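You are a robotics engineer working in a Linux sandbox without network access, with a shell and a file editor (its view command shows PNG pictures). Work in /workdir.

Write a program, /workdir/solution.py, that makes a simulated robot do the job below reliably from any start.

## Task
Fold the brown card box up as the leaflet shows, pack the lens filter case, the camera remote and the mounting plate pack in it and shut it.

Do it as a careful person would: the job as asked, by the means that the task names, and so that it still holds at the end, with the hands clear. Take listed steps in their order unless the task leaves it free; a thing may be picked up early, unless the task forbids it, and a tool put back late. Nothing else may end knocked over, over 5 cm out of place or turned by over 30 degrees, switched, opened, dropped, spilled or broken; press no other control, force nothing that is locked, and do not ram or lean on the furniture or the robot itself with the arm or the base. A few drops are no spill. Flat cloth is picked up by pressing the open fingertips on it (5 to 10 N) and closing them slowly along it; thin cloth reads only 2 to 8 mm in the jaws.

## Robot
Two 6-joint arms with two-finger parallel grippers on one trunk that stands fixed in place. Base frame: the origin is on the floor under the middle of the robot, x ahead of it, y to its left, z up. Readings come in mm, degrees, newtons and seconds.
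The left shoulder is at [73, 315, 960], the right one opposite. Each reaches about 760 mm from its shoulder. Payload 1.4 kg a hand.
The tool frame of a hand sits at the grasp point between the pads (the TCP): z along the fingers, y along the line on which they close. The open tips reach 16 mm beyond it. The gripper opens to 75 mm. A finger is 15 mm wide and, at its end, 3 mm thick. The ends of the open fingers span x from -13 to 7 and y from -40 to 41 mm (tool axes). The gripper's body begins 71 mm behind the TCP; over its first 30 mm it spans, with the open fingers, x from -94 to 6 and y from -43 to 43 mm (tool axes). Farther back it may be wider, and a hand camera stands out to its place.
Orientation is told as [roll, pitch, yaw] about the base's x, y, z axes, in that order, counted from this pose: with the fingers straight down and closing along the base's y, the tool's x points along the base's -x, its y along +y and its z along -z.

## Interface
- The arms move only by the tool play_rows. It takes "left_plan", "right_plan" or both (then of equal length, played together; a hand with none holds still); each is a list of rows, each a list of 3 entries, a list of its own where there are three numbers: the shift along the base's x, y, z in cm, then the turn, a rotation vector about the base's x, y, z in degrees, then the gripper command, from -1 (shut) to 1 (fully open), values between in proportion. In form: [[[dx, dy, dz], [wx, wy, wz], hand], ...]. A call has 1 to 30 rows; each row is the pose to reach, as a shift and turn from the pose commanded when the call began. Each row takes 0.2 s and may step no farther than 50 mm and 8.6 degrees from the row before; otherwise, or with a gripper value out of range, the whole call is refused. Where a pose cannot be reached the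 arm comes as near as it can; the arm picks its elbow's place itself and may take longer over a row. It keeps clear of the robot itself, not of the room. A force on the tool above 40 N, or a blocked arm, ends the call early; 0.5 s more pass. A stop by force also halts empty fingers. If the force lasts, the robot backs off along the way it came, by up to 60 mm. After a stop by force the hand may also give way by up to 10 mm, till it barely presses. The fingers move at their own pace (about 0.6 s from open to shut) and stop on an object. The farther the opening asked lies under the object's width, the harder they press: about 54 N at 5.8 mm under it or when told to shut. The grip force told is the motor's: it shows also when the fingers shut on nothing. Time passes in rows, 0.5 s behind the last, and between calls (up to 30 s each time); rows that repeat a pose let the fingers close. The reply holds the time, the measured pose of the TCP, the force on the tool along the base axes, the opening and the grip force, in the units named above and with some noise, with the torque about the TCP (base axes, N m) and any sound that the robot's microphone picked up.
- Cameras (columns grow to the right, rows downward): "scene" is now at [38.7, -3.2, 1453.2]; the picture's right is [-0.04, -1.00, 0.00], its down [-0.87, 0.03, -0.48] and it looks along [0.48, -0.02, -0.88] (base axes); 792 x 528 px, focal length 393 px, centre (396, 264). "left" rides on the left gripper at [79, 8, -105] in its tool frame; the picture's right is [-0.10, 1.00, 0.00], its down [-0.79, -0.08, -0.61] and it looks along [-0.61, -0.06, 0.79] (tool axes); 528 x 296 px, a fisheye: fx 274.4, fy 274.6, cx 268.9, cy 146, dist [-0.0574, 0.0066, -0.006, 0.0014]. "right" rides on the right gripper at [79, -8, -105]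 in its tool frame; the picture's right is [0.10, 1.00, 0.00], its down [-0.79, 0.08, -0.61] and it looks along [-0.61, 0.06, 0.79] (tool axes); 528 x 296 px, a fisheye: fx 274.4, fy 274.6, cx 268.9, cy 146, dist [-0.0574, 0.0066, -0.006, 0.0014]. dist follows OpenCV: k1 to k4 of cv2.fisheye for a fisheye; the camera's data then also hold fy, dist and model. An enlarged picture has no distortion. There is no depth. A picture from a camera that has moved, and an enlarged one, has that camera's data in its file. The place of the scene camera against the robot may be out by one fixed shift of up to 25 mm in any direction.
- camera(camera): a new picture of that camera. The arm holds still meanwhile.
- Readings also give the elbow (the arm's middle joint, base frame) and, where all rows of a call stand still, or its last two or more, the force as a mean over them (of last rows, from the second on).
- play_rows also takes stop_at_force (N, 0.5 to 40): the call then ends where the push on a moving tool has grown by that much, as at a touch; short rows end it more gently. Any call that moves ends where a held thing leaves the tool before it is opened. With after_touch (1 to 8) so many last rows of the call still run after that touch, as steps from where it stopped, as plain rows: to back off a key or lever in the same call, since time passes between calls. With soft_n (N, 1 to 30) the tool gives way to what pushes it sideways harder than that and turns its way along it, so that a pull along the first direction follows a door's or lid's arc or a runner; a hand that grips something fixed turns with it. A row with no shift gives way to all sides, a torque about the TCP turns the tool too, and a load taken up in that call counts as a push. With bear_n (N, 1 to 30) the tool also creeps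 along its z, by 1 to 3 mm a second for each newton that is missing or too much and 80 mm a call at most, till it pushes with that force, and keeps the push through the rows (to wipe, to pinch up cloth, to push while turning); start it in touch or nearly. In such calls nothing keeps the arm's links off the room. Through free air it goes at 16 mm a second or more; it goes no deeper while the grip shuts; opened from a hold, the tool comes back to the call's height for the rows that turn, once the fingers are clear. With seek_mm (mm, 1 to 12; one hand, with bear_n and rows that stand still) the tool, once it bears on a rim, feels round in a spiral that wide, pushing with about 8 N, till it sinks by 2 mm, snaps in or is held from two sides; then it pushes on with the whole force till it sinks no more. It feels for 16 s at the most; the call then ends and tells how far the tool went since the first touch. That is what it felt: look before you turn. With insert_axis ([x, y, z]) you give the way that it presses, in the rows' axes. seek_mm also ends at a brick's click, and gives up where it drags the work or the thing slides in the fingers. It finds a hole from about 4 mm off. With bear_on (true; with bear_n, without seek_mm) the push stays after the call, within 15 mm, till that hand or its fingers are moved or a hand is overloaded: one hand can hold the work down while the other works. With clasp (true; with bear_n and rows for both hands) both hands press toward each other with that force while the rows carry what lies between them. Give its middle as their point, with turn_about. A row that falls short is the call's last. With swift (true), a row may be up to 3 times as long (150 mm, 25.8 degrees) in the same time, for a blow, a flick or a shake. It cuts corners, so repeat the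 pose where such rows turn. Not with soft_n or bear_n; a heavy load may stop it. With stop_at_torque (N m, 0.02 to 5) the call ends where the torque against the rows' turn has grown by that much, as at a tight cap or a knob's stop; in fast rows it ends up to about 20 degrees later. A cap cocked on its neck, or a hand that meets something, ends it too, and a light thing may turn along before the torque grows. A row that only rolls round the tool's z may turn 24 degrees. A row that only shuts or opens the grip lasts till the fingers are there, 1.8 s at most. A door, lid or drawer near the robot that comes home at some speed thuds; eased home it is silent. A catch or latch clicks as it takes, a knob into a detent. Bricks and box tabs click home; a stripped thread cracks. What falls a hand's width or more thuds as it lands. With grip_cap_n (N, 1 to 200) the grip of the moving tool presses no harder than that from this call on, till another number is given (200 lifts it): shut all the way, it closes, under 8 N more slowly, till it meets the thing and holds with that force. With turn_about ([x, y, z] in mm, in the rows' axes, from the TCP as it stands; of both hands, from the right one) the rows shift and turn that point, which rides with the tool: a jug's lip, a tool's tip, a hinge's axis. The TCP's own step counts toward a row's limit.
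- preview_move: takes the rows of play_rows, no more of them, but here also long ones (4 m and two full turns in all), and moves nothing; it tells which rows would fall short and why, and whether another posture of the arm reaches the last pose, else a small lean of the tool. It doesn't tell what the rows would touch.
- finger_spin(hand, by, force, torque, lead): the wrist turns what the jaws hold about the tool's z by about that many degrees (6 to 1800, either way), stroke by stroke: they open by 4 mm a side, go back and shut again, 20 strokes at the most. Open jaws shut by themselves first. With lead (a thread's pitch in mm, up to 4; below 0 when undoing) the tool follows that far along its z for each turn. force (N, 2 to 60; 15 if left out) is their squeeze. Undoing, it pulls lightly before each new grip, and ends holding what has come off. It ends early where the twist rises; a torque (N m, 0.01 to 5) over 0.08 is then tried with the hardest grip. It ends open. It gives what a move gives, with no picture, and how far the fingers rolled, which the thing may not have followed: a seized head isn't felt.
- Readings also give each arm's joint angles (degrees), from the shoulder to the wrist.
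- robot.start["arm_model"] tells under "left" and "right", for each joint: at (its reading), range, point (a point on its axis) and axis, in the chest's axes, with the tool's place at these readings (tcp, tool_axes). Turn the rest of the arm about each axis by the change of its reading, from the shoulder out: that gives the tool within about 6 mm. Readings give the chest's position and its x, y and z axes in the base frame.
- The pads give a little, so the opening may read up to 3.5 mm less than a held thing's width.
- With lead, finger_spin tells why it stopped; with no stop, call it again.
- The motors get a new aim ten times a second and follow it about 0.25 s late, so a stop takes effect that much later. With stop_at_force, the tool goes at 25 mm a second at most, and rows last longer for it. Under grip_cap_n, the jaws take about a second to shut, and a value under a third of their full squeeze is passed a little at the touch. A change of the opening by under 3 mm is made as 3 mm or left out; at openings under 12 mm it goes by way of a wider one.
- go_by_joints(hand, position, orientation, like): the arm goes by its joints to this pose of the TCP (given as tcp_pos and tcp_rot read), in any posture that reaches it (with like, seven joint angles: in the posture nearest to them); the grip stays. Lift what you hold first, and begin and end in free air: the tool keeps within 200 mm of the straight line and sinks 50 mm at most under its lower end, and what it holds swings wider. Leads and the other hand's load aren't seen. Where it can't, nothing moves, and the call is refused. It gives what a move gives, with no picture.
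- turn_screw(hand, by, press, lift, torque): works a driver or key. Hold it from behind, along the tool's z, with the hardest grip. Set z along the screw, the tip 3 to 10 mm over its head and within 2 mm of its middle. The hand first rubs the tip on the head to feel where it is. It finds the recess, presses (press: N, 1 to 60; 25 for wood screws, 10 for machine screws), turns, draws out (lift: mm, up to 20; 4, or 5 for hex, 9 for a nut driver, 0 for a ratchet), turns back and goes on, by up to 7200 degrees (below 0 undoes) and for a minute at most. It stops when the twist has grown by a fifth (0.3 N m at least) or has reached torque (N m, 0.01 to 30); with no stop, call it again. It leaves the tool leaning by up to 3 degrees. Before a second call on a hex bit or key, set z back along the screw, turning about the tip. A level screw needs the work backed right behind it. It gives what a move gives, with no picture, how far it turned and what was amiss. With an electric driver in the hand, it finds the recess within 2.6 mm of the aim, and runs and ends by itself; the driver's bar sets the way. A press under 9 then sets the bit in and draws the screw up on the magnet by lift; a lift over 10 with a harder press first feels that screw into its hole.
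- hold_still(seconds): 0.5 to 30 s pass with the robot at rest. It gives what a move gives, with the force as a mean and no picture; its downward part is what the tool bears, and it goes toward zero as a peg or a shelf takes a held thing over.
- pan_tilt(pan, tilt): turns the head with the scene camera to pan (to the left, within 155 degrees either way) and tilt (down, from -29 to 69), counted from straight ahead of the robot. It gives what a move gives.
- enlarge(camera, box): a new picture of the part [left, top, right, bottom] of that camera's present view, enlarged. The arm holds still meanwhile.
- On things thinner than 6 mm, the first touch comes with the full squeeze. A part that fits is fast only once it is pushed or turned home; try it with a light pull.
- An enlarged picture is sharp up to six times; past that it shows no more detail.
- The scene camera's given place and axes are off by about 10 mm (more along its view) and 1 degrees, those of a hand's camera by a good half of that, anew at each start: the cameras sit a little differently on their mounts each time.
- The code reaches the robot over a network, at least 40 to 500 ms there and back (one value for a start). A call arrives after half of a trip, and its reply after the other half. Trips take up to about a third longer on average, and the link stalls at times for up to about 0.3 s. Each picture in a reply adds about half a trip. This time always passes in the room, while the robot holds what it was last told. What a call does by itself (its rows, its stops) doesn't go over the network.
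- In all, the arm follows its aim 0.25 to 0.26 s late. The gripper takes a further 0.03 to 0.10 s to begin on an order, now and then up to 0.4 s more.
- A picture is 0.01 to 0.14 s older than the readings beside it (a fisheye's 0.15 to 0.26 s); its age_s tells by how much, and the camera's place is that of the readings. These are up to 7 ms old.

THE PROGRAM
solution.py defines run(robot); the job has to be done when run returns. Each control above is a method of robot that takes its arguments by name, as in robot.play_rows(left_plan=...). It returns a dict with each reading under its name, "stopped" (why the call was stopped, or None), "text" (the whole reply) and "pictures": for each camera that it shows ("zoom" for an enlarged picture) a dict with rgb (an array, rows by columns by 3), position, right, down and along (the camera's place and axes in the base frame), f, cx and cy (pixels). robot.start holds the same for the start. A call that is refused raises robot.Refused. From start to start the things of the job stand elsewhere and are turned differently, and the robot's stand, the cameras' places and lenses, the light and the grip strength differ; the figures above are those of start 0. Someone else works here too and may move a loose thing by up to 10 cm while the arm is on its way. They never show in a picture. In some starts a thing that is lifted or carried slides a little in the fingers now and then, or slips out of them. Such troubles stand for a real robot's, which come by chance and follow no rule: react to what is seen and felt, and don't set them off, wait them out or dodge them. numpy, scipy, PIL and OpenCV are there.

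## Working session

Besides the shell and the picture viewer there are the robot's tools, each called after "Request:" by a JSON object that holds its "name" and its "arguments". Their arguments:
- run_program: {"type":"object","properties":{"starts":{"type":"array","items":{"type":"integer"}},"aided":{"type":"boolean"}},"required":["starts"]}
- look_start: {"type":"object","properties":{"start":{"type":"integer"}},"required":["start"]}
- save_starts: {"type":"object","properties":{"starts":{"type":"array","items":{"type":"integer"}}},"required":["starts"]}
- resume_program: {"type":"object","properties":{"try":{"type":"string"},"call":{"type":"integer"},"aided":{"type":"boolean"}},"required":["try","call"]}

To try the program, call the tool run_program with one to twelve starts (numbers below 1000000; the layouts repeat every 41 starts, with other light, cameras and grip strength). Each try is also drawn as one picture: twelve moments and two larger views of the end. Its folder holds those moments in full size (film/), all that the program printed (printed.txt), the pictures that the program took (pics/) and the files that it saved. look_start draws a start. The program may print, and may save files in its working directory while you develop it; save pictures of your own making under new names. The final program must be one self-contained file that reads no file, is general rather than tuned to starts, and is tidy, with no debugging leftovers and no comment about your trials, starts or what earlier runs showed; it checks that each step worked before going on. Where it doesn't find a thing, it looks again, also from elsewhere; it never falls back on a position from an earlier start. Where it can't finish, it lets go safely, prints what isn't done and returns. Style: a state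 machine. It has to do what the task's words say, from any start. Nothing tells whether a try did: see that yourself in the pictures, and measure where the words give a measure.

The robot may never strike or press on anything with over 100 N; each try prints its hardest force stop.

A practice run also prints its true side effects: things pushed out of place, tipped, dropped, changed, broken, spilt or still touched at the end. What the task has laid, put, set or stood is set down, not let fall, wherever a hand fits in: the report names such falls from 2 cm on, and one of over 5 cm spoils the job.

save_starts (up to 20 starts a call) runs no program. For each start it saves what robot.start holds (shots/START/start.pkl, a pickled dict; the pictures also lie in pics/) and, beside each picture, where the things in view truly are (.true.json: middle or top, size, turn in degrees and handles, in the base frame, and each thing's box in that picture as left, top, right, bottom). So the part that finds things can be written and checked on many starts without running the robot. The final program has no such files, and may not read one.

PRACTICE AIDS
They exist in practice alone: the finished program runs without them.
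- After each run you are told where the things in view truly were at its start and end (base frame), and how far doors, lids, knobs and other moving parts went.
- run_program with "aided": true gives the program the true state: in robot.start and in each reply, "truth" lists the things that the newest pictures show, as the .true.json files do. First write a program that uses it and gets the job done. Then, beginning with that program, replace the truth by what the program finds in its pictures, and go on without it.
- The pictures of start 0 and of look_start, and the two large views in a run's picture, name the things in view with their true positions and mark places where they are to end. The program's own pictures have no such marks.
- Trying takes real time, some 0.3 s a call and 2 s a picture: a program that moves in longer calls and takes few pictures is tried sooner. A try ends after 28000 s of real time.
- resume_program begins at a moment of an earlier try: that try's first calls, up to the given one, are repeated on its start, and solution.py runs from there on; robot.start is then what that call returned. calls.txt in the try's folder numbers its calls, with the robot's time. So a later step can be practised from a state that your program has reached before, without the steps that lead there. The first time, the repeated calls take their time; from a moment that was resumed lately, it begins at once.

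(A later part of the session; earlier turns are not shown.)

Request:
{"name": "run_program", "arguments": {"starts": [42,43,47,48,50,53,56,57,58,59,60,61], "aided": true}}

```text
start 42: the program ran to its end; ended at 1027 s after 681 calls; force stops 1, the hardest at 40 N; side effects: none; picture: runs/101_start42/film.png
truly, at the start (base frame, mm): brown card box middle [521.0, 148.0, 741.0], turned -166.0 degrees; lens filter case middle [393.0, 519.0, 748.0], turned 114.0 degrees; brown card box inside top [521.0, 146.0, 743.0], turned -166.0 degrees; camera remote middle [553.0, 443.0, 748.0], turned -114.0 degrees; mounting plate pack middle [418.0, -245.0, 748.0], turned 61.0 degrees; brown card box right front ear middle [375.0, 233.0, 741.0], turned to -0.0 degrees (shut 90.0, open 0.0); brown card box right back ear middle [432.0, 4.0, 741.0], turned to 0.0 degrees (shut 90.0, open 0.0); brown card box right side middle [403.0, 118.0, 741.0], turned to -0.0 degrees (shut 90.0, open 0.0); brown card box inner wall middle [476.0, 329.0, 741.0], turned to -0.0 degrees (shut 90.0, open 0.0); brown card box wall top middle [484.0, 297.0, 741.0], turned to -0.0 degrees (shut 90.0, open 0.0); brown card box front wall middle [492.0, 265.0, 741.0], turned to -0.0 degrees (shut 90.0, open 0.0); brown card box right lid wing middle [472.0, -113.0, 741.0], turned to 0.0 degrees (shut 90.0, open 0.0); brown card box back wall middle [550.0, 30.0, 741.0], turned to -0.0 degrees (shut 90.0, open 0.0); brown card box lid middle [578.0, -83.0, 741.0], turned to 0.0 degrees (shut 90.0, open 0.0); brown card box left front ear middle [610.0, 291.0, 741.0], turned to -0.0 degrees (shut 90.0, open 0.0); brown card box left side middle [638.0, 177.0, 741.0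], turned to 0.0 degrees (shut 90.0, open 0.0)
truly, at the end (base frame, mm): brown card box middle [433.0, 118.0, 741.0], turned 176.0 degrees; camera remote middle [410.0, 152.0, 751.0], turned -93.0 degrees; brown card box wall top middle [439.0, 206.0, 801.0], turned to 85.1 degrees (shut 90.0, open 0.0); brown card box front wall middle [439.0, 209.0, 771.0], turned to 89.5 degrees (shut 90.0, open 0.0); brown card box inner wall middle [438.0, 202.0, 772.0], turned to 94.2 degrees (shut 90.0, open 0.0); brown card box lid flap middle [438.0, 198.0, 777.0], turned to 88.1 degrees (shut 90.0, open 0.0); brown card box right side middle [341.0, 123.0, 771.0], turned to 89.5 degrees (shut 90.0, open 0.0); brown card box right lid wing middle [349.0, 120.0, 778.0], turned to 96.5 degrees (shut 90.0, open 0.0); brown card box lid middle [433.0, 111.0, 801.0], turned to 91.7 degrees (shut 90.0, open 0.0)
truly, parts that move: brown card box right front ear turns from 90 (shut) to 0 (open) degrees: -0 at the start, -4.3 to 150.2 on the way, 89.6 at the end; brown card box right back ear turns from 90 (shut) to 0 (open) degrees: 0 at the start, -3.5 to 155.9 on the way, 90.1 at the end; brown card box right side turns from 90 (shut) to 0 (open) degrees: -0 at the start, -0 to 137 on the way, 89.5 at the end; brown card box inner wall turns from 90 (shut) to 0 (open) degrees: -0 at the start, -0.1 to 118 on the way, 94.2 at the end; brown card box wall top turns from 90 (shut) to 0 (open) degrees: -0 at the start, -0 to 88.8 on the way, 85.1 at the end; brown card box front wall turns from 90 (shut) to 0 (open) degrees: -0 at the start, -0.2 to 90.7 on the way, 89.5 at the end; brown card box right lid wing turns from 90 (shut) to 0 (open) degrees: 0 at the start, 0 to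 162.3 on the way, 96.5 at the end; brown card box back wall turns from 90 (shut) to 0 (open) degrees: -0 at the start, -0.6 to 90.4 on the way, 87.9 at the end
The box is folded, packed and shut.

start 43: the program ran to its end; ended at 1130 s after 665 calls; force stops 0; side effects: none; picture: runs/101_start43/film.png
truly, at the start (base frame, mm): brown card box middle [503.0, 108.0, 741.0], turned 173.0 degrees; lens filter case middle [374.0, 358.0, 748.0], turned -55.0 degrees; brown card box inside top [503.0, 106.0, 743.0], turned 173.0 degrees; camera remote middle [306.0, 439.0, 748.0], turned -92.0 degrees; mounting plate pack middle [347.0, -415.0, 748.0], turned 140.0 degrees; brown card box right back ear middle [369.0, 5.0, 741.0], turned to 0.0 degrees (shut 90.0, open 0.0); brown card box right lid wing middle [366.0, -119.0, 741.0], turned to 0.0 degrees (shut 90.0, open 0.0); brown card box right side middle [383.0, 122.0, 741.0], turned to -0.0 degrees (shut 90.0, open 0.0); brown card box back wall middle [489.0, -13.0, 741.0], turned to -0.0 degrees (shut 90.0, open 0.0); brown card box right front ear middle [397.0, 239.0, 741.0], turned to -0.0 degrees (shut 90.0, open 0.0); brown card box lid middle [476.0, -128.0, 741.0], turned to 0.0 degrees (shut 90.0, open 0.0); brown card box lid flap middle [463.0, -239.0, 741.0], turned to 0.0 degrees (shut 90.0, open 0.0); brown card box front wall middle [517.0, 228.0, 741.0], turned to -0.0 degrees (shut 90.0, open 0.0); brown card box wall top middle [521.0, 261.0, 741.0], turned to -0.0 degrees (shut 90.0, open 0.0); brown card box inner wall middle [525.0, 293.0, 741.0], turned to -0.0 degrees (shut 90.0, open 0.0); brown card box left lid wing middle [585.0, -145.0, 741.0],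 turned to 0.0 degrees (shut 90.0, open 0.0)
truly, at the end (base frame, mm): brown card box middle [430.0, 138.0, 741.0], turned 179.0 degrees; lens filter case middle [469.0, 118.0, 751.0], turned -3.0 degrees; camera remote middle [404.0, 172.0, 751.0], turned -91.0 degrees; brown card box wall top middle [431.0, 226.0, 801.0], turned to 84.2 degrees (shut 90.0, open 0.0); brown card box front wall middle [431.0, 230.0, 771.0], turned to 89.6 degrees (shut 90.0, open 0.0); brown card box inner wall middle [431.0, 223.0, 772.0], turned to 95.0 degrees (shut 90.0, open 0.0); brown card box lid flap middle [431.0, 218.0, 777.0], turned to 88.2 degrees (shut 90.0, open 0.0); brown card box right side middle [338.0, 139.0, 771.0], turned to 89.6 degrees (shut 90.0, open 0.0); brown card box right lid wing middle [344.0, 136.0, 778.0], turned to 92.6 degrees (shut 90.0, open 0.0); brown card box lid middle [430.0, 131.0, 801.0], turned to 91.6 degrees (shut 90.0, open 0.0)
truly, parts that move: brown card box right back ear turns from 90 (shut) to 0 (open) degrees: 0 at the start, -11.3 to 155.9 on the way, 89.5 at the end; brown card box right lid wing turns from 90 (shut) to 0 (open) degrees: 0 at the start, 0 to 156.6 on the way, 92.6 at the end; brown card box right side turns from 90 (shut) to 0 (open) degrees: -0 at the start, -0 to 141.5 on the way, 89.6 at the end; brown card box back wall turns from 90 (shut) to 0 (open) degrees: -0 at the start, -0.7 to 90.4 on the way, 87.8 at the end; brown card box right front ear turns from 90 (shut) to 0 (open) degrees: -0 at the start, -11.1 to 150.1 on the way, 89.6 at the end; brown card box lid turns from 90 (shut) to 0 (open) degrees: 0 at the start, -1.2 to 92 on the way, 91.6 at the end; brown card box lid flap turns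 from 90 (shut) to 0 (open) degrees: 0 at the start, 0 to 136.5 on the way, 88.2 at the end; brown card box front wall turns from 90 (shut) to 0 (open) degrees: -0 at the start, -0.2 to 90.5 on the way, 89.6 at the end
The box is folded, packed and shut.

start 47: the program ran to its end; ended at 1040 s after 773 calls; force stops 1, the hardest at 40 N; side effects: none; picture: runs/101_start47/film.png
truly, at the start (base frame, mm): brown card box middle [336.0, 125.0, 741.0], turned 177.0 degrees; lens filter case middle [558.0, 462.0, 748.0], turned -160.0 degrees; brown card box inside top [336.0, 124.0, 743.0], turned 177.0 degrees; camera remote middle [575.0, 281.0, 748.0], turned -9.0 degrees; mounting plate pack middle [239.0, -440.0, 748.0], turned 27.0 degrees; brown card box front wall middle [342.0, 246.0, 741.0], turned to -0.0 degrees (shut 90.0, open 0.0); brown card box back wall middle [330.0, 4.0, 741.0], turned to -0.0 degrees (shut 90.0, open 0.0); brown card box wall top middle [344.0, 279.0, 741.0], turned to -0.0 degrees (shut 90.0, open 0.0); brown card box right back ear middle [209.0, 14.0, 741.0], turned to 0.0 degrees (shut 90.0, open 0.0); brown card box inner wall middle [345.0, 312.0, 741.0], turned to -0.0 degrees (shut 90.0, open 0.0); brown card box lid middle [324.0, -112.0, 741.0], turned to 0.0 degrees (shut 90.0, open 0.0); brown card box right front ear middle [221.0, 249.0, 741.0], turned to -0.0 degrees (shut 90.0, open 0.0); brown card box right lid wing middle [213.0, -110.0, 741.0], turned to 0.0 degrees (shut 90.0, open 0.0); brown card box left front ear middle [463.0, 236.0, 741.0], turned to -0.0 degrees (shut 90.0, open 0.0); brown card box right side middle [215.0, 131.0, 741.0], turned to -0.0 degrees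 (shut 90.0, open 0.0); brown card box left side middle [457.0, 119.0, 741.0], turned to 0.0 degrees (shut 90.0, open 0.0)
truly, at the end (base frame, mm): brown card box middle [424.0, 139.0, 741.0], turned -180.0 degrees; camera remote middle [406.0, 169.0, 751.0], turned -89.0 degrees; brown card box wall top middle [423.0, 228.0, 801.0], turned to 84.4 degrees (shut 90.0, open 0.0); brown card box front wall middle [423.0, 231.0, 771.0], turned to 89.6 degrees (shut 90.0, open 0.0); brown card box inner wall middle [423.0, 224.0, 772.0], turned to 94.9 degrees (shut 90.0, open 0.0); brown card box lid flap middle [423.0, 220.0, 772.0], turned to 86.8 degrees (shut 90.0, open 0.0); brown card box left front ear middle [485.0, 228.0, 771.0], turned to 89.6 degrees (shut 90.0, open 0.0); brown card box right side middle [332.0, 139.0, 771.0], turned to 89.7 degrees (shut 90.0, open 0.0); brown card box right lid wing middle [337.0, 135.0, 775.0], turned to 91.3 degrees (shut 90.0, open 0.0); brown card box lid middle [424.0, 132.0, 799.0], turned to 93.1 degrees (shut 90.0, open 0.0)
truly, parts that move: brown card box front wall turns from 90 (shut) to 0 (open) degrees: -0 at the start, -0.2 to 90.4 on the way, 89.6 at the end; brown card box back wall turns from 90 (shut) to 0 (open) degrees: -0 at the start, -1.5 to 90.4 on the way, 88.1 at the end; brown card box wall top turns from 90 (shut) to 0 (open) degrees: -0 at the start, -0.4 to 88.1 on the way, 84.4 at the end; brown card box right back ear turns from 90 (shut) to 0 (open) degrees: 0 at the start, -8.8 to 159.9 on the way, 91.7 at the end; brown card box inner wall turns from 90 (shut) to 0 (open) degrees: -0 at the start, -0.2 to 119.9 on the way, 94.9 at the end; brown card box lid turns from 90 (shut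) to 0 (open) degrees: 0 at the start, -1.2 to 93.2 on the way, 93.1 at the end; brown card box right front ear turns from 90 (shut) to 0 (open) degrees: -0 at the start, -5.4 to 150.5 on the way, 89.6 at the end; brown card box right lid wing turns from 90 (shut) to 0 (open) degrees: 0 at the start, 0 to 155.1 on the way, 91.3 at the end
The box is folded, packed and shut.

start 48: the program ran to its end; ended at 997 s after 724 calls; force stops 1, the hardest at 40 N; side effects: none; picture: runs/101_start48/film.png
truly, at the start (base frame, mm): brown card box middle [405.0, 128.0, 741.0], turned 156.0 degrees; lens filter case middle [425.0, 418.0, 748.0], turned -16.0 degrees; brown card box inside top [405.0, 126.0, 743.0], turned 156.0 degrees; camera remote middle [299.0, 397.0, 748.0], turned -170.0 degrees; mounting plate pack middle [583.0, -344.0, 748.0], turned -149.0 degrees; brown card box right back ear middle [247.0, 71.0, 741.0], turned to 0.0 degrees (shut 90.0, open 0.0); brown card box right lid wing middle [205.0, -46.0, 741.0], turned to 0.0 degrees (shut 90.0, open 0.0); brown card box back wall middle [355.0, 17.0, 741.0], turned to -0.0 degrees (shut 90.0, open 0.0); brown card box lid middle [307.0, -88.0, 741.0], turned to 0.0 degrees (shut 90.0, open 0.0); brown card box right front ear middle [344.0, 285.0, 741.0], turned to -0.0 degrees (shut 90.0, open 0.0); brown card box right side middle [295.0, 178.0, 741.0], turned to 0.0 degrees (shut 90.0, open 0.0); brown card box lid flap middle [261.0, -190.0, 741.0], turned to 0.0 degrees (shut 90.0, open 0.0); brown card box left lid wing middle [406.0, -137.0, 741.0], turned to 0.0 degrees (shut 90.0, open 0.0); brown card box left back ear middle [467.0, -30.0, 741.0], turned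 to 0.0 degrees (shut 90.0, open 0.0); brown card box front wall middle [456.0, 238.0, 741.0], turned to -0.0 degrees (shut 90.0, open 0.0); brown card box wall top middle [469.0, 268.0, 741.0], turned to -0.0 degrees (shut 90.0, open 0.0)
truly, at the end (base frame, mm): brown card box middle [429.0, 112.0, 741.0], turned 176.0 degrees; lens filter case middle [470.0, 89.0, 751.0], turned -2.0 degrees; brown card box wall top middle [434.0, 200.0, 801.0], turned to 84.5 degrees (shut 90.0, open 0.0); brown card box front wall middle [434.0, 204.0, 771.0], turned to 89.6 degrees (shut 90.0, open 0.0); brown card box lid flap middle [434.0, 192.0, 777.0], turned to 88.3 degrees (shut 90.0, open 0.0); brown card box inner wall middle [434.0, 197.0, 772.0], turned to 94.8 degrees (shut 90.0, open 0.0); brown card box right lid wing middle [342.0, 115.0, 778.0], turned to 92.0 degrees (shut 90.0, open 0.0); brown card box right side middle [337.0, 118.0, 771.0], turned to 89.6 degrees (shut 90.0, open 0.0); brown card box lid middle [428.0, 105.0, 801.0], turned to 91.5 degrees (shut 90.0, open 0.0)
truly, parts that move: brown card box right back ear turns from 90 (shut) to 0 (open) degrees: 0 at the start, -7.2 to 159.8 on the way, 90.9 at the end; brown card box right lid wing turns from 90 (shut) to 0 (open) degrees: 0 at the start, 0 to 156 on the way, 92 at the end; brown card box back wall turns from 90 (shut) to 0 (open) degrees: -0 at the start, -0.7 to 90.4 on the way, 87.9 at the end; brown card box lid turns from 90 (shut) to 0 (open) degrees: 0 at the start, -1.2 to 92 on the way, 91.5 at the end; brown card box right front ear turns from 90 (shut) to 0 (open) degrees: -0 at the start, -9 to 150.8 on the way, 89.6 at the end; brown card box right side turns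 from 90 (shut) to 0 (open) degrees: 0 at the start, 0 to 139.5 on the way, 89.6 at the end; brown card box lid flap turns from 90 (shut) to 0 (open) degrees: 0 at the start, 0 to 136.9 on the way, 88.3 at the end; brown card box left lid wing turns from 90 (shut) to 0 (open) degrees: 0 at the start, 0 to 154.8 on the way, 91.6 at the end
The box is folded, packed and shut.

start 50: the program ran to its end; ended at 1077 s after 815 calls; force stops 0; side effects: none; picture: runs/101_start50/film.png
truly, at the start (base frame, mm): brown card box middle [420.0, 140.0, 741.0], turned 172.0 degrees; lens filter case middle [357.0, 429.0, 748.0], turned 1.0 degrees; brown card box inside top [420.0, 139.0, 743.0], turned 172.0 degrees; camera remote middle [556.0, 402.0, 748.0], turned 23.0 degrees; mounting plate pack middle [458.0, -294.0, 748.0], turned 159.0 degrees; brown card box right back ear middle [284.0, 41.0, 741.0], turned to 0.0 degrees (shut 90.0, open 0.0); brown card box right front ear middle [317.0, 274.0, 741.0], turned to -0.0 degrees (shut 90.0, open 0.0); brown card box right lid wing middle [277.0, -83.0, 741.0], turned to 0.0 degrees (shut 90.0, open 0.0); brown card box back wall middle [403.0, 20.0, 741.0], turned to -0.0 degrees (shut 90.0, open 0.0); brown card box lid middle [387.0, -95.0, 741.0], turned to 0.0 degrees (shut 90.0, open 0.0); brown card box wall top middle [442.0, 293.0, 741.0], turned to -0.0 degrees (shut 90.0, open 0.0); brown card box front wall middle [437.0, 260.0, 741.0], turned to -0.0 degrees (shut 90.0, open 0.0); brown card box inner wall middle [447.0, 325.0, 741.0], turned to -0.0 degrees (shut 90.0, open 0.0); brown card box right side middle [300.0, 157.0, 741.0], turned to -0.0 degrees (shut 90.0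, open 0.0); brown card box lid flap middle [371.0, -205.0, 741.0], turned to 0.0 degrees (shut 90.0, open 0.0); brown card box left lid wing middle [495.0, -114.0, 741.0], turned to 0.0 degrees (shut 90.0, open 0.0)
truly, at the end (base frame, mm): brown card box middle [424.0, 150.0, 741.0], turned -178.0 degrees; camera remote middle [399.0, 182.0, 751.0], turned 91.0 degrees; brown card box wall top middle [422.0, 238.0, 801.0], turned to 84.0 degrees (shut 90.0, open 0.0); brown card box front wall middle [422.0, 242.0, 771.0], turned to 89.6 degrees (shut 90.0, open 0.0); brown card box inner wall middle [422.0, 235.0, 772.0], turned to 95.3 degrees (shut 90.0, open 0.0); brown card box lid flap middle [422.0, 230.0, 776.0], turned to 87.8 degrees (shut 90.0, open 0.0); brown card box right side middle [333.0, 147.0, 771.0], turned to 89.5 degrees (shut 90.0, open 0.0); brown card box right lid wing middle [338.0, 144.0, 777.0], turned to 91.6 degrees (shut 90.0, open 0.0); brown card box lid middle [425.0, 143.0, 800.0], turned to 92.1 degrees (shut 90.0, open 0.0)
truly, parts that move: brown card box right back ear turns from 90 (shut) to 0 (open) degrees: 0 at the start, -5.3 to 156.8 on the way, 90.2 at the end; brown card box right front ear turns from 90 (shut) to 0 (open) degrees: -0 at the start, -5.1 to 150.6 on the way, 89.6 at the end; brown card box right lid wing turns from 90 (shut) to 0 (open) degrees: 0 at the start, 0 to 155.7 on the way, 91.6 at the end; brown card box back wall turns from 90 (shut) to 0 (open) degrees: -0 at the start, -0.9 to 90.4 on the way, 87.9 at the end; brown card box lid turns from 90 (shut) to 0 (open) degrees: 0 at the start, -1.2 to 92.3 on the way, 92.1 at the end; brown card box wall top turns from 90 (shut) to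 0 (open) degrees: -0 at the start, -0.3 to 87.5 on the way, 84 at the end; brown card box front wall turns from 90 (shut) to 0 (open) degrees: -0 at the start, -0.2 to 90.6 on the way, 89.6 at the end; brown card box inner wall turns from 90 (shut) to 0 (open) degrees: -0 at the start, -0.2 to 119.9 on the way, 95.3 at the end
The box is folded, packed and shut.

start 53: the program ran to its end; ended at 1195 s after 641 calls; force stops 1, the hardest at 40 N; side effects: none; picture: runs/101_start53/film.png
truly, at the start (base frame, mm): brown card box middle [434.0, 69.0, 741.0], turned -168.0 degrees; lens filter case middle [501.0, 413.0, 748.0], turned -25.0 degrees; brown card box inside top [434.0, 67.0, 743.0], turned -168.0 degrees; camera remote middle [324.0, 364.0, 748.0], turned -174.0 degrees; mounting plate pack middle [344.0, -522.0, 748.0], turned 126.0 degrees; brown card box right back ear middle [341.0, -72.0, 741.0], turned to 0.0 degrees (shut 90.0, open 0.0); brown card box right front ear middle [291.0, 158.0, 741.0], turned to -0.0 degrees (shut 90.0, open 0.0); brown card box inner wall middle [394.0, 251.0, 741.0], turned to -0.0 degrees (shut 90.0, open 0.0); brown card box right side middle [316.0, 43.0, 741.0], turned to -0.0 degrees (shut 90.0, open 0.0); brown card box wall top middle [401.0, 219.0, 741.0], turned to -0.0 degrees (shut 90.0, open 0.0); brown card box front wall middle [408.0, 187.0, 741.0], turned to -0.0 degrees (shut 90.0, open 0.0); brown card box right lid wing middle [378.0, -190.0, 741.0], turned to 0.0 degrees (shut 90.0, open 0.0); brown card box back wall middle [460.0, -50.0, 741.0], turned to -0.0 degrees (shut 90.0, open 0.0); brown card box left front ear middle [527.0, 209.0, 741.0], turned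 to -0.0 degrees (shut 90.0, open 0.0); brown card box lid middle [485.0, -163.0, 741.0], turned to 0.0 degrees (shut 90.0, open 0.0); brown card box left side middle [552.0, 94.0, 741.0], turned to 0.0 degrees (shut 90.0, open 0.0)
truly, at the end (base frame, mm): brown card box middle [416.0, 141.0, 741.0], turned 179.0 degrees; lens filter case middle [456.0, 122.0, 751.0], turned -88.0 degrees; brown card box wall top middle [417.0, 230.0, 801.0], turned to 84.9 degrees (shut 90.0, open 0.0); brown card box front wall middle [417.0, 233.0, 771.0], turned to 89.5 degrees (shut 90.0, open 0.0); brown card box inner wall middle [417.0, 226.0, 772.0], turned to 94.4 degrees (shut 90.0, open 0.0); brown card box lid flap middle [417.0, 221.0, 776.0], turned to 88.0 degrees (shut 90.0, open 0.0); brown card box right side middle [324.0, 142.0, 771.0], turned to 89.6 degrees (shut 90.0, open 0.0); brown card box right lid wing middle [330.0, 139.0, 778.0], turned to 92.3 degrees (shut 90.0, open 0.0); brown card box lid middle [416.0, 134.0, 801.0], turned to 91.8 degrees (shut 90.0, open 0.0)
truly, parts that move: brown card box right back ear turns from 90 (shut) to 0 (open) degrees: 0 at the start, -6.7 to 157.6 on the way, 89.7 at the end; brown card box right front ear turns from 90 (shut) to 0 (open) degrees: -0 at the start, -6.6 to 150.5 on the way, 89.6 at the end; brown card box inner wall turns from 90 (shut) to 0 (open) degrees: -0 at the start, -0 to 120.9 on the way, 94.4 at the end; brown card box right side turns from 90 (shut) to 0 (open) degrees: -0 at the start, -0 to 139.1 on the way, 89.6 at the end; brown card box wall top turns from 90 (shut) to 0 (open) degrees: -0 at the start, -1.4 to 88.3 on the way, 84.9 at the end; brown card box front wall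 turns from 90 (shut) to 0 (open) degrees: -0 at the start, -0.3 to 90.9 on the way, 89.5 at the end; brown card box right lid wing turns from 90 (shut) to 0 (open) degrees: 0 at the start, 0 to 156.1 on the way, 92.3 at the end; brown card box back wall turns from 90 (shut) to 0 (open) degrees: -0 at the start, -1.3 to 90.4 on the way, 87.9 at the end
The box is folded, packed and shut.

start 56: the program ran to its end; ended at 1309 s after 744 calls; force stops 1, the hardest at 40 N; side effects: none; picture: runs/101_start56/film.png
truly, at the start (base frame, mm): brown card box middle [357.0, 23.0, 741.0], turned -165.0 degrees; lens filter case middle [436.0, 271.0, 748.0], turned 69.0 degrees; brown card box inside top [358.0, 21.0, 743.0], turned -165.0 degrees; camera remote middle [612.0, 343.0, 748.0], turned 163.0 degrees; mounting plate pack middle [316.0, -389.0, 748.0], turned -71.0 degrees; brown card box right side middle [240.0, -7.0, 741.0], turned to -0.0 degrees (shut 90.0, open 0.0); brown card box right back ear middle [269.0, -121.0, 741.0], turned to 0.0 degrees (shut 90.0, open 0.0); brown card box back wall middle [387.0, -94.0, 741.0], turned to -0.0 degrees (shut 90.0, open 0.0); brown card box right front ear middle [210.0, 107.0, 741.0], turned to -0.0 degrees (shut 90.0, open 0.0); brown card box right lid wing middle [311.0, -238.0, 741.0], turned to 0.0 degrees (shut 90.0, open 0.0); brown card box front wall middle [327.0, 140.0, 741.0], turned to -0.0 degrees (shut 90.0, open 0.0); brown card box lid middle [417.0, -207.0, 741.0], turned to 0.0 degrees (shut 90.0, open 0.0); brown card box wall top middle [318.0, 172.0, 741.0], turned to -0.0 degrees (shut 90.0, open 0.0); brown card box left side middle [474.0, 53.0,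 741.0], turned to 0.0 degrees (shut 90.0, open 0.0); brown card box left back ear middle [504.0, -61.0, 741.0], turned to 0.0 degrees (shut 90.0, open 0.0); brown card box inner wall middle [310.0, 204.0, 741.0], turned to -0.0 degrees (shut 90.0, open 0.0)
truly, at the end (base frame, mm): brown card box middle [410.0, 138.0, 741.0], turned -180.0 degrees; lens filter case middle [455.0, 115.0, 751.0], turned 89.0 degrees; brown card box inside top [410.0, 136.0, 743.0], turned -180.0 degrees; camera remote middle [383.0, 168.0, 751.0], turned -90.0 degrees; brown card box right front ear middle [347.0, 226.0, 771.0], turned to 89.6 degrees (shut 90.0, open 0.0); brown card box wall top middle [409.0, 226.0, 801.0], turned to 84.6 degrees (shut 90.0, open 0.0); brown card box front wall middle [409.0, 230.0, 771.0], turned to 89.5 degrees (shut 90.0, open 0.0); brown card box inner wall middle [409.0, 222.0, 772.0], turned to 94.7 degrees (shut 90.0, open 0.0); brown card box lid flap middle [410.0, 218.0, 777.0], turned to 88.0 degrees (shut 90.0, open 0.0); brown card box right side middle [318.0, 137.0, 771.0], turned to 89.5 degrees (shut 90.0, open 0.0); brown card box right lid wing middle [325.0, 134.0, 778.0], turned to 93.3 degrees (shut 90.0, open 0.0); brown card box lid middle [410.0, 131.0, 801.0], turned to 91.8 degrees (shut 90.0, open 0.0)
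truly, parts that move: brown card box right side turns from 90 (shut) to 0 (open) degrees: -0 at the start, -0 to 138.7 on the way, 89.5 at the end; brown card box right back ear turns from 90 (shut) to 0 (open) degrees: 0 at the start, -6.2 to 157.3 on the way, 89.9 at the end; brown card box back wall turns from 90 (shut) to 0 (open) degrees: -0 at the start, -1.5 to 90.4 on the way, 87.9 at the end; brown card box right front ear turns from 90 (shut) to 0 (open) degrees: -0 at the start, -4.2 to 150.6 on the way, 89.6 at the end; brown card box right lid wing turns from 90 (shut) to 0 (open) degrees: 0 at the start, 0 to 157.7 on the way, 93.3 at the end; brown card box front wall turns from 90 (shut) to 0 (open) degrees: -0 at the start, -0.2 to 90.6 on the way, 89.5 at the end; brown card box lid turns from 90 (shut) to 0 (open) degrees: 0 at the start, -1.2 to 92.2 on the way, 91.8 at the end; brown card box wall top turns from 90 (shut) to 0 (open) degrees: -0 at the start, -0 to 88.2 on the way, 84.6 at the end
The box is folded, packed and shut.

start 57: the program ran to its end; ended at 1200 s after 703 calls; force stops 2, the hardest at 40 N; side effects: none; picture: runs/101_start57/film.png
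truly, at the start (base frame, mm): brown card box middle [405.0, 115.0, 741.0], turned -180.0 degrees; lens filter case middle [372.0, 472.0, 748.0], turned -149.0 degrees; brown card box inside top [405.0, 113.0, 743.0], turned -180.0 degrees; camera remote middle [605.0, 312.0, 748.0], turned 58.0 degrees; mounting plate pack middle [352.0, -335.0, 748.0], turned 123.0 degrees; brown card box wall top middle [405.0, 269.0, 741.0], turned to -0.0 degrees (shut 90.0, open 0.0); brown card box inner wall middle [405.0, 301.0, 741.0], turned to -0.0 degrees (shut 90.0, open 0.0); brown card box front wall middle [405.0, 236.0, 741.0], turned to -0.0 degrees (shut 90.0, open 0.0); brown card box right front ear middle [284.0, 232.0, 741.0], turned to -0.0 degrees (shut 90.0, open 0.0); brown card box right back ear middle [284.0, -3.0, 741.0], turned to 0.0 degrees (shut 90.0, open 0.0); brown card box left front ear middle [526.0, 232.0, 741.0], turned to -0.0 degrees (shut 90.0, open 0.0); brown card box right lid wing middle [295.0, -126.0, 741.0], turned to 0.0 degrees (shut 90.0, open 0.0); brown card box back wall middle [405.0, -7.0, 741.0], turned to -0.0 degrees (shut 90.0, open 0.0); brown card box right side middle [284.0, 115.0, 741.0], turned to -0.0 degrees (shut 90.0, open 0.0); brown card box lid middle [405.0, -123.0, 741.0], turned to 0.0 degrees (shut 90.0, open 0.0); brown card box left side middle [526.0, 115.0, 741.0], turned to 0.0 degrees (shut 90.0, open 0.0)
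truly, at the end (base frame, mm): brown card box middle [440.0, 128.0, 741.0], turned 179.0 degrees; lens filter case middle [479.0, 107.0, 751.0], turned 176.0 degrees; camera remote middle [418.0, 161.0, 751.0], turned 89.0 degrees; brown card box wall top middle [441.0, 217.0, 801.0], turned to 83.9 degrees (shut 90.0, open 0.0); brown card box front wall middle [441.0, 220.0, 771.0], turned to 89.6 degrees (shut 90.0, open 0.0); brown card box inner wall middle [441.0, 213.0, 772.0], turned to 95.4 degrees (shut 90.0, open 0.0); brown card box lid flap middle [441.0, 208.0, 773.0], turned to 87.2 degrees (shut 90.0, open 0.0); brown card box right side middle [348.0, 129.0, 771.0], turned to 89.6 degrees (shut 90.0, open 0.0); brown card box right lid wing middle [356.0, 126.0, 776.0], turned to 97.2 degrees (shut 90.0, open 0.0); brown card box lid middle [440.0, 121.0, 799.0], turned to 92.7 degrees (shut 90.0, open 0.0)
truly, parts that move: brown card box wall top turns from 90 (shut) to 0 (open) degrees: -0 at the start, -0 to 87.8 on the way, 83.9 at the end; brown card box inner wall turns from 90 (shut) to 0 (open) degrees: -0 at the start, -0.2 to 122.3 on the way, 95.4 at the end; brown card box front wall turns from 90 (shut) to 0 (open) degrees: -0 at the start, -0.2 to 90.5 on the way, 89.6 at the end; brown card box right front ear turns from 90 (shut) to 0 (open) degrees: -0 at the start, -10.3 to 150.5 on the way, 89.6 at the end; brown card box right back ear turns from 90 (shut) to 0 (open) degrees: 0 at the start, -10.5 to 157.8 on the way, 91.1 at the end; brown card box left front ear turns from 90 (shut) to 0 (open) degrees: -0 at the start, -22.7 to 150.8 on the way, 89.6 at the end; brown card box right lid wing turns from 90 (shut) to 0 (open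) degrees: 0 at the start, 0 to 163.4 on the way, 97.2 at the end; brown card box back wall turns from 90 (shut) to 0 (open) degrees: -0 at the start, -0.7 to 90.4 on the way, 88 at the end
The box is folded, packed and shut.

start 58: the program ran to its end; ended at 1081 s after 707 calls; force stops 2, the hardest at 40 N; side effects: none; picture: runs/101_start58/film.png
truly, at the start (base frame, mm): brown card box middle [449.0, -8.0, 741.0], turned 163.0 degrees; lens filter case middle [376.0, 298.0, 748.0], turned 138.0 degrees; brown card box inside top [448.0, -9.0, 743.0], turned 163.0 degrees; camera remote middle [462.0, 287.0, 748.0], turned 22.0 degrees; mounting plate pack middle [471.0, -529.0, 748.0], turned 85.0 degrees; brown card box right front ear middle [369.0, 141.0, 741.0], turned to -0.0 degrees (shut 90.0, open 0.0); brown card box right side middle [333.0, 28.0, 741.0], turned to -0.0 degrees (shut 90.0, open 0.0); brown card box front wall middle [485.0, 108.0, 741.0], turned to -0.0 degrees (shut 90.0, open 0.0); brown card box right back ear middle [298.0, -84.0, 741.0], turned to 0.0 degrees (shut 90.0, open 0.0); brown card box wall top middle [495.0, 139.0, 741.0], turned to -0.0 degrees (shut 90.0, open 0.0); brown card box right lid wing middle [272.0, -205.0, 741.0], turned to 0.0 degrees (shut 90.0, open 0.0); brown card box inner wall middle [505.0, 170.0, 741.0], turned to -0.0 degrees (shut 90.0, open 0.0); brown card box back wall middle [413.0, -124.0, 741.0], turned to -0.0 degrees (shut 90.0, open 0.0); brown card box lid middle [378.0, -234.0, 741.0], turned to -0.0 degrees (shut 90.0, open 0.0); brown card box lid flap middle [345.0, -341.0, 741.0], turned to 0.0 degrees (shut 90.0, open 0.0); brown card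 box left lid wing middle [482.0, -271.0, 741.0], turned to 0.0 degrees (shut 90.0, open 0.0)
truly, at the end (base frame, mm): brown card box middle [428.0, 137.0, 741.0], turned 179.0 degrees; camera remote middle [401.0, 171.0, 751.0], turned 89.0 degrees; brown card box wall top middle [430.0, 225.0, 801.0], turned to 83.9 degrees (shut 90.0, open 0.0); brown card box front wall middle [430.0, 228.0, 771.0], turned to 89.6 degrees (shut 90.0, open 0.0); brown card box inner wall middle [430.0, 221.0, 772.0], turned to 95.4 degrees (shut 90.0, open 0.0); brown card box lid flap middle [430.0, 217.0, 777.0], turned to 88.1 degrees (shut 90.0, open 0.0); brown card box right side middle [336.0, 139.0, 771.0], turned to 89.5 degrees (shut 90.0, open 0.0); brown card box right lid wing middle [342.0, 136.0, 778.0], turned to 92.6 degrees (shut 90.0, open 0.0); brown card box lid middle [428.0, 129.0, 801.0], turned to 91.7 degrees (shut 90.0, open 0.0)
truly, parts that move: brown card box right front ear turns from 90 (shut) to 0 (open) degrees: -0 at the start, -6.1 to 150.3 on the way, 89.6 at the end; brown card box right side turns from 90 (shut) to 0 (open) degrees: -0 at the start, -0 to 138.8 on the way, 89.5 at the end; brown card box front wall turns from 90 (shut) to 0 (open) degrees: -0 at the start, -0.4 to 91.4 on the way, 89.6 at the end; brown card box right back ear turns from 90 (shut) to 0 (open) degrees: 0 at the start, -6.2 to 157 on the way, 90 at the end; brown card box wall top turns from 90 (shut) to 0 (open) degrees: -0 at the start, -0.8 to 87.8 on the way, 83.9 at the end; brown card box right lid wing turns from 90 (shut) to 0 (open) degrees: 0 at the start, 0 to 156.9 on the way, 92.6 at the end; brown card box inner wall turns from 90 (shut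) to 0 (open) degrees: -0 at the start, -0 to 119.9 on the way, 95.4 at the end; brown card box back wall turns from 90 (shut) to 0 (open) degrees: -0 at the start, -1 to 90.4 on the way, 87.9 at the end
The box is folded, packed and shut.

start 59: the program ran to its end; ended at 1012 s after 744 calls; force stops 0; side effects: none; picture: runs/101_start59/film.png
truly, at the start (base frame, mm): brown card box middle [487.0, 263.0, 741.0], turned 147.0 degrees; lens filter case middle [419.0, 542.0, 748.0], turned 72.0 degrees; brown card box inside top [486.0, 261.0, 743.0], turned 147.0 degrees; camera remote middle [732.0, 446.0, 748.0], turned -5.0 degrees; mounting plate pack middle [561.0, -412.0, 748.0], turned -55.0 degrees; brown card box lid flap middle [297.0, -30.0, 741.0], turned to 0.0 degrees (shut 90.0, open 0.0); brown card box right side middle [385.0, 329.0, 741.0], turned to 0.0 degrees (shut 90.0, open 0.0); brown card box right front ear middle [449.0, 427.0, 741.0], turned to -0.0 degrees (shut 90.0, open 0.0); brown card box lid middle [358.0, 64.0, 741.0], turned to -0.0 degrees (shut 90.0, open 0.0); brown card box right lid wing middle [263.0, 120.0, 741.0], turned to 0.0 degrees (shut 90.0, open 0.0); brown card box right back ear middle [321.0, 230.0, 741.0], turned to 0.0 degrees (shut 90.0, open 0.0); brown card box left lid wing middle [448.0, 0.0, 741.0], turned to 0.0 degrees (shut 90.0, open 0.0); brown card box front wall middle [553.0, 364.0, 741.0], turned to -0.0 degrees (shut 90.0, open 0.0); brown card box wall top middle [571.0, 392.0, 741.0], turned to -0.0 degrees (shut 90.0, open 0.0); brown card box back wall middle [421.0, 161.0, 741.0], turned to -0.0 degrees (shut 90.0, open 0.0); brown card box inner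 wall middle [588.0, 419.0, 741.0], turned to -0.0 degrees (shut 90.0, open 0.0)
truly, at the end (base frame, mm): brown card box middle [430.0, 141.0, 741.0], turned 179.0 degrees; camera remote middle [398.0, 175.0, 751.0], turned -91.0 degrees; brown card box wall top middle [432.0, 229.0, 801.0], turned to 85.3 degrees (shut 90.0, open 0.0); brown card box front wall middle [432.0, 233.0, 771.0], turned to 89.5 degrees (shut 90.0, open 0.0); brown card box inner wall middle [432.0, 226.0, 772.0], turned to 94.0 degrees (shut 90.0, open 0.0); brown card box lid flap middle [432.0, 221.0, 776.0], turned to 87.8 degrees (shut 90.0, open 0.0); brown card box right side middle [339.0, 142.0, 771.0], turned to 89.5 degrees (shut 90.0, open 0.0); brown card box right lid wing middle [344.0, 139.0, 778.0], turned to 91.8 degrees (shut 90.0, open 0.0); brown card box lid middle [430.0, 134.0, 801.0], turned to 92.0 degrees (shut 90.0, open 0.0)
truly, parts that move: brown card box lid flap turns from 90 (shut) to 0 (open) degrees: 0 at the start, 0 to 137.1 on the way, 87.8 at the end; brown card box right side turns from 90 (shut) to 0 (open) degrees: 0 at the start, 0 to 139.2 on the way, 89.5 at the end; brown card box right front ear turns from 90 (shut) to 0 (open) degrees: -0 at the start, -6.7 to 150.4 on the way, 89.6 at the end; brown card box lid turns from 90 (shut) to 0 (open) degrees: -0 at the start, -1.2 to 92.4 on the way, 92 at the end; brown card box right lid wing turns from 90 (shut) to 0 (open) degrees: 0 at the start, 0 to 155.8 on the way, 91.8 at the end; brown card box right back ear turns from 90 (shut) to 0 (open) degrees: 0 at the start, -6.7 to 155.3 on the way, 89.8 at the end; brown card box left lid wing turns from 90 (shut) to 0 (open) degrees: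 0 at the start, 0 to 161.3 on the way, 96.2 at the end; brown card box front wall turns from 90 (shut) to 0 (open) degrees: -0 at the start, -0.2 to 91.1 on the way, 89.5 at the end
The box is folded, packed and shut.

start 60: the program ran to its end; ended at 1204 s after 849 calls; force stops 1, the hardest at 40 N; side effects: none; picture: runs/101_start60/film.png
truly, at the start (base frame, mm): brown card box middle [342.0, 105.0, 741.0], turned 162.0 degrees; lens filter case middle [288.0, 404.0, 748.0], turned 125.0 degrees; brown card box inside top [341.0, 103.0, 743.0], turned 162.0 degrees; camera remote middle [473.0, 435.0, 748.0], turned 129.0 degrees; mounting plate pack middle [377.0, -308.0, 748.0], turned -119.0 degrees; brown card box right front ear middle [262.0, 253.0, 741.0], turned to -0.0 degrees (shut 90.0, open 0.0); brown card box back wall middle [305.0, -11.0, 741.0], turned to -0.0 degrees (shut 90.0, open 0.0); brown card box lid middle [270.0, -121.0, 741.0], turned to 0.0 degrees (shut 90.0, open 0.0); brown card box right back ear middle [191.0, 29.0, 741.0], turned to 0.0 degrees (shut 90.0, open 0.0); brown card box wall top middle [389.0, 252.0, 741.0], turned to -0.0 degrees (shut 90.0, open 0.0); brown card box front wall middle [379.0, 220.0, 741.0], turned to -0.0 degrees (shut 90.0, open 0.0); brown card box inner wall middle [399.0, 282.0, 741.0], turned to -0.0 degrees (shut 90.0, open 0.0); brown card box right lid wing middle [164.0, -92.0, 741.0], turned to 0.0 degrees (shut 90.0, open 0.0); brown card box left back ear middle [421.0, -44.0, 741.0], turned to 0.0 degrees (shut 90.0, open 0.0); brown card box right side middle [226.0, 141.0, 741.0], turned to -0.0 degrees (shut 90.0, open 0.0); brown card box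 left lid wing middle [374.0, -158.0, 741.0], turned to 0.0 degrees (shut 90.0, open 0.0)
truly, at the end (base frame, mm): brown card box middle [443.0, 141.0, 741.0], turned 179.0 degrees; lens filter case middle [485.0, 117.0, 751.0], turned -91.0 degrees; mounting plate pack middle [402.0, 116.0, 751.0], turned -90.0 degrees; brown card box wall top middle [443.0, 230.0, 801.0], turned to 84.2 degrees (shut 90.0, open 0.0); brown card box front wall middle [443.0, 233.0, 771.0], turned to 89.6 degrees (shut 90.0, open 0.0); brown card box inner wall middle [443.0, 226.0, 772.0], turned to 95.0 degrees (shut 90.0, open 0.0); brown card box lid flap middle [443.0, 221.0, 776.0], turned to 88.1 degrees (shut 90.0, open 0.0); brown card box right side middle [351.0, 142.0, 771.0], turned to 89.5 degrees (shut 90.0, open 0.0); brown card box right lid wing middle [356.0, 139.0, 778.0], turned to 91.4 degrees (shut 90.0, open 0.0); brown card box lid middle [442.0, 134.0, 801.0], turned to 91.7 degrees (shut 90.0, open 0.0)
truly, parts that move: brown card box right front ear turns from 90 (shut) to 0 (open) degrees: -0 at the start, -8.4 to 150 on the way, 89.6 at the end; brown card box back wall turns from 90 (shut) to 0 (open) degrees: -0 at the start, -0.9 to 90.4 on the way, 87.9 at the end; brown card box lid turns from 90 (shut) to 0 (open) degrees: 0 at the start, -1.2 to 92 on the way, 91.7 at the end; brown card box right back ear turns from 90 (shut) to 0 (open) degrees: 0 at the start, -8.6 to 158.9 on the way, 90.8 at the end; brown card box wall top turns from 90 (shut) to 0 (open) degrees: -0 at the start, -0.6 to 88.1 on the way, 84.2 at the end; brown card box front wall turns from 90 (shut) to 0 (open) degrees: -0 at the start, -0.2 to 90.6 on the way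, 89.6 at the end; brown card box inner wall turns from 90 (shut) to 0 (open) degrees: -0 at the start, -0.3 to 121 on the way, 95 at the end; brown card box right lid wing turns from 90 (shut) to 0 (open) degrees: 0 at the start, 0 to 155.4 on the way, 91.4 at the end
The box is folded, packed and shut.

start 61: the program ran to its end; ended at 1007 s after 668 calls; force stops 0; side effects: none; picture: runs/101_start61/film.png
truly, at the start (base frame, mm): brown card box middle [403.0, 108.0, 741.0], turned 171.0 degrees; lens filter case middle [425.0, 408.0, 748.0], turned 11.0 degrees; brown card box inside top [403.0, 106.0, 743.0], turned 171.0 degrees; camera remote middle [581.0, 340.0, 748.0], turned 125.0 degrees; mounting plate pack middle [485.0, -477.0, 748.0], turned -54.0 degrees; brown card box right front ear middle [303.0, 244.0, 741.0], turned to -0.0 degrees (shut 90.0, open 0.0); brown card box front wall middle [423.0, 228.0, 741.0], turned to -0.0 degrees (shut 90.0, open 0.0); brown card box right side middle [284.0, 128.0, 741.0], turned to -0.0 degrees (shut 90.0, open 0.0); brown card box wall top middle [428.0, 260.0, 741.0], turned to -0.0 degrees (shut 90.0, open 0.0); brown card box inner wall middle [434.0, 292.0, 741.0], turned to -0.0 degrees (shut 90.0, open 0.0); brown card box right back ear middle [264.0, 12.0, 741.0], turned to 0.0 degrees (shut 90.0, open 0.0); brown card box right lid wing middle [255.0, -111.0, 741.0], turned to 0.0 degrees (shut 90.0, open 0.0); brown card box back wall middle [383.0, -11.0, 741.0], turned to -0.0 degrees (shut 90.0, open 0.0); brown card box lid middle [364.0, -126.0, 741.0], turned to 0.0 degrees (shut 90.0, open 0.0); brown card box left front ear middle [542.0, 204.0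, 741.0], turned to -0.0 degrees (shut 90.0, open 0.0); brown card box lid flap middle [346.0, -236.0, 741.0], turned to 0.0 degrees (shut 90.0, open 0.0)
truly, at the end (base frame, mm): brown card box middle [423.0, 130.0, 741.0], turned 178.0 degrees; camera remote middle [400.0, 162.0, 751.0], turned 89.0 degrees; brown card box wall top middle [426.0, 218.0, 801.0], turned to 83.4 degrees (shut 90.0, open 0.0); brown card box front wall middle [426.0, 221.0, 771.0], turned to 89.6 degrees (shut 90.0, open 0.0); brown card box inner wall middle [426.0, 214.0, 772.0], turned to 95.9 degrees (shut 90.0, open 0.0); brown card box lid flap middle [425.0, 210.0, 777.0], turned to 88.2 degrees (shut 90.0, open 0.0); brown card box right side middle [331.0, 132.0, 771.0], turned to 89.5 degrees (shut 90.0, open 0.0); brown card box right lid wing middle [337.0, 129.0, 778.0], turned to 91.8 degrees (shut 90.0, open 0.0); brown card box lid middle [423.0, 123.0, 801.0], turned to 91.6 degrees (shut 90.0, open 0.0)
truly, parts that move: brown card box right front ear turns from 90 (shut) to 0 (open) degrees: -0 at the start, -9.8 to 150.1 on the way, 89.6 at the end; brown card box front wall turns from 90 (shut) to 0 (open) degrees: -0 at the start, -0.2 to 90.9 on the way, 89.6 at the end; brown card box right side turns from 90 (shut) to 0 (open) degrees: -0 at the start, -0 to 140.9 on the way, 89.5 at the end; brown card box wall top turns from 90 (shut) to 0 (open) degrees: -0 at the start, -0.4 to 87.4 on the way, 83.4 at the end; brown card box inner wall turns from 90 (shut) to 0 (open) degrees: -0 at the start, -0.3 to 122.1 on the way, 95.9 at the end; brown card box right back ear turns from 90 (shut) to 0 (open) degrees: 0 at the start, -10.1 to 157.3 on the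 way, 89.7 at the end; brown card box right lid wing turns from 90 (shut) to 0 (open) degrees: 0 at the start, 0 to 155.8 on the way, 91.8 at the end; brown card box back wall turns from 90 (shut) to 0 (open) degrees: -0 at the start, -1 to 90.4 on the way, 87.8 at the end
The box is folded, packed and shut.
```

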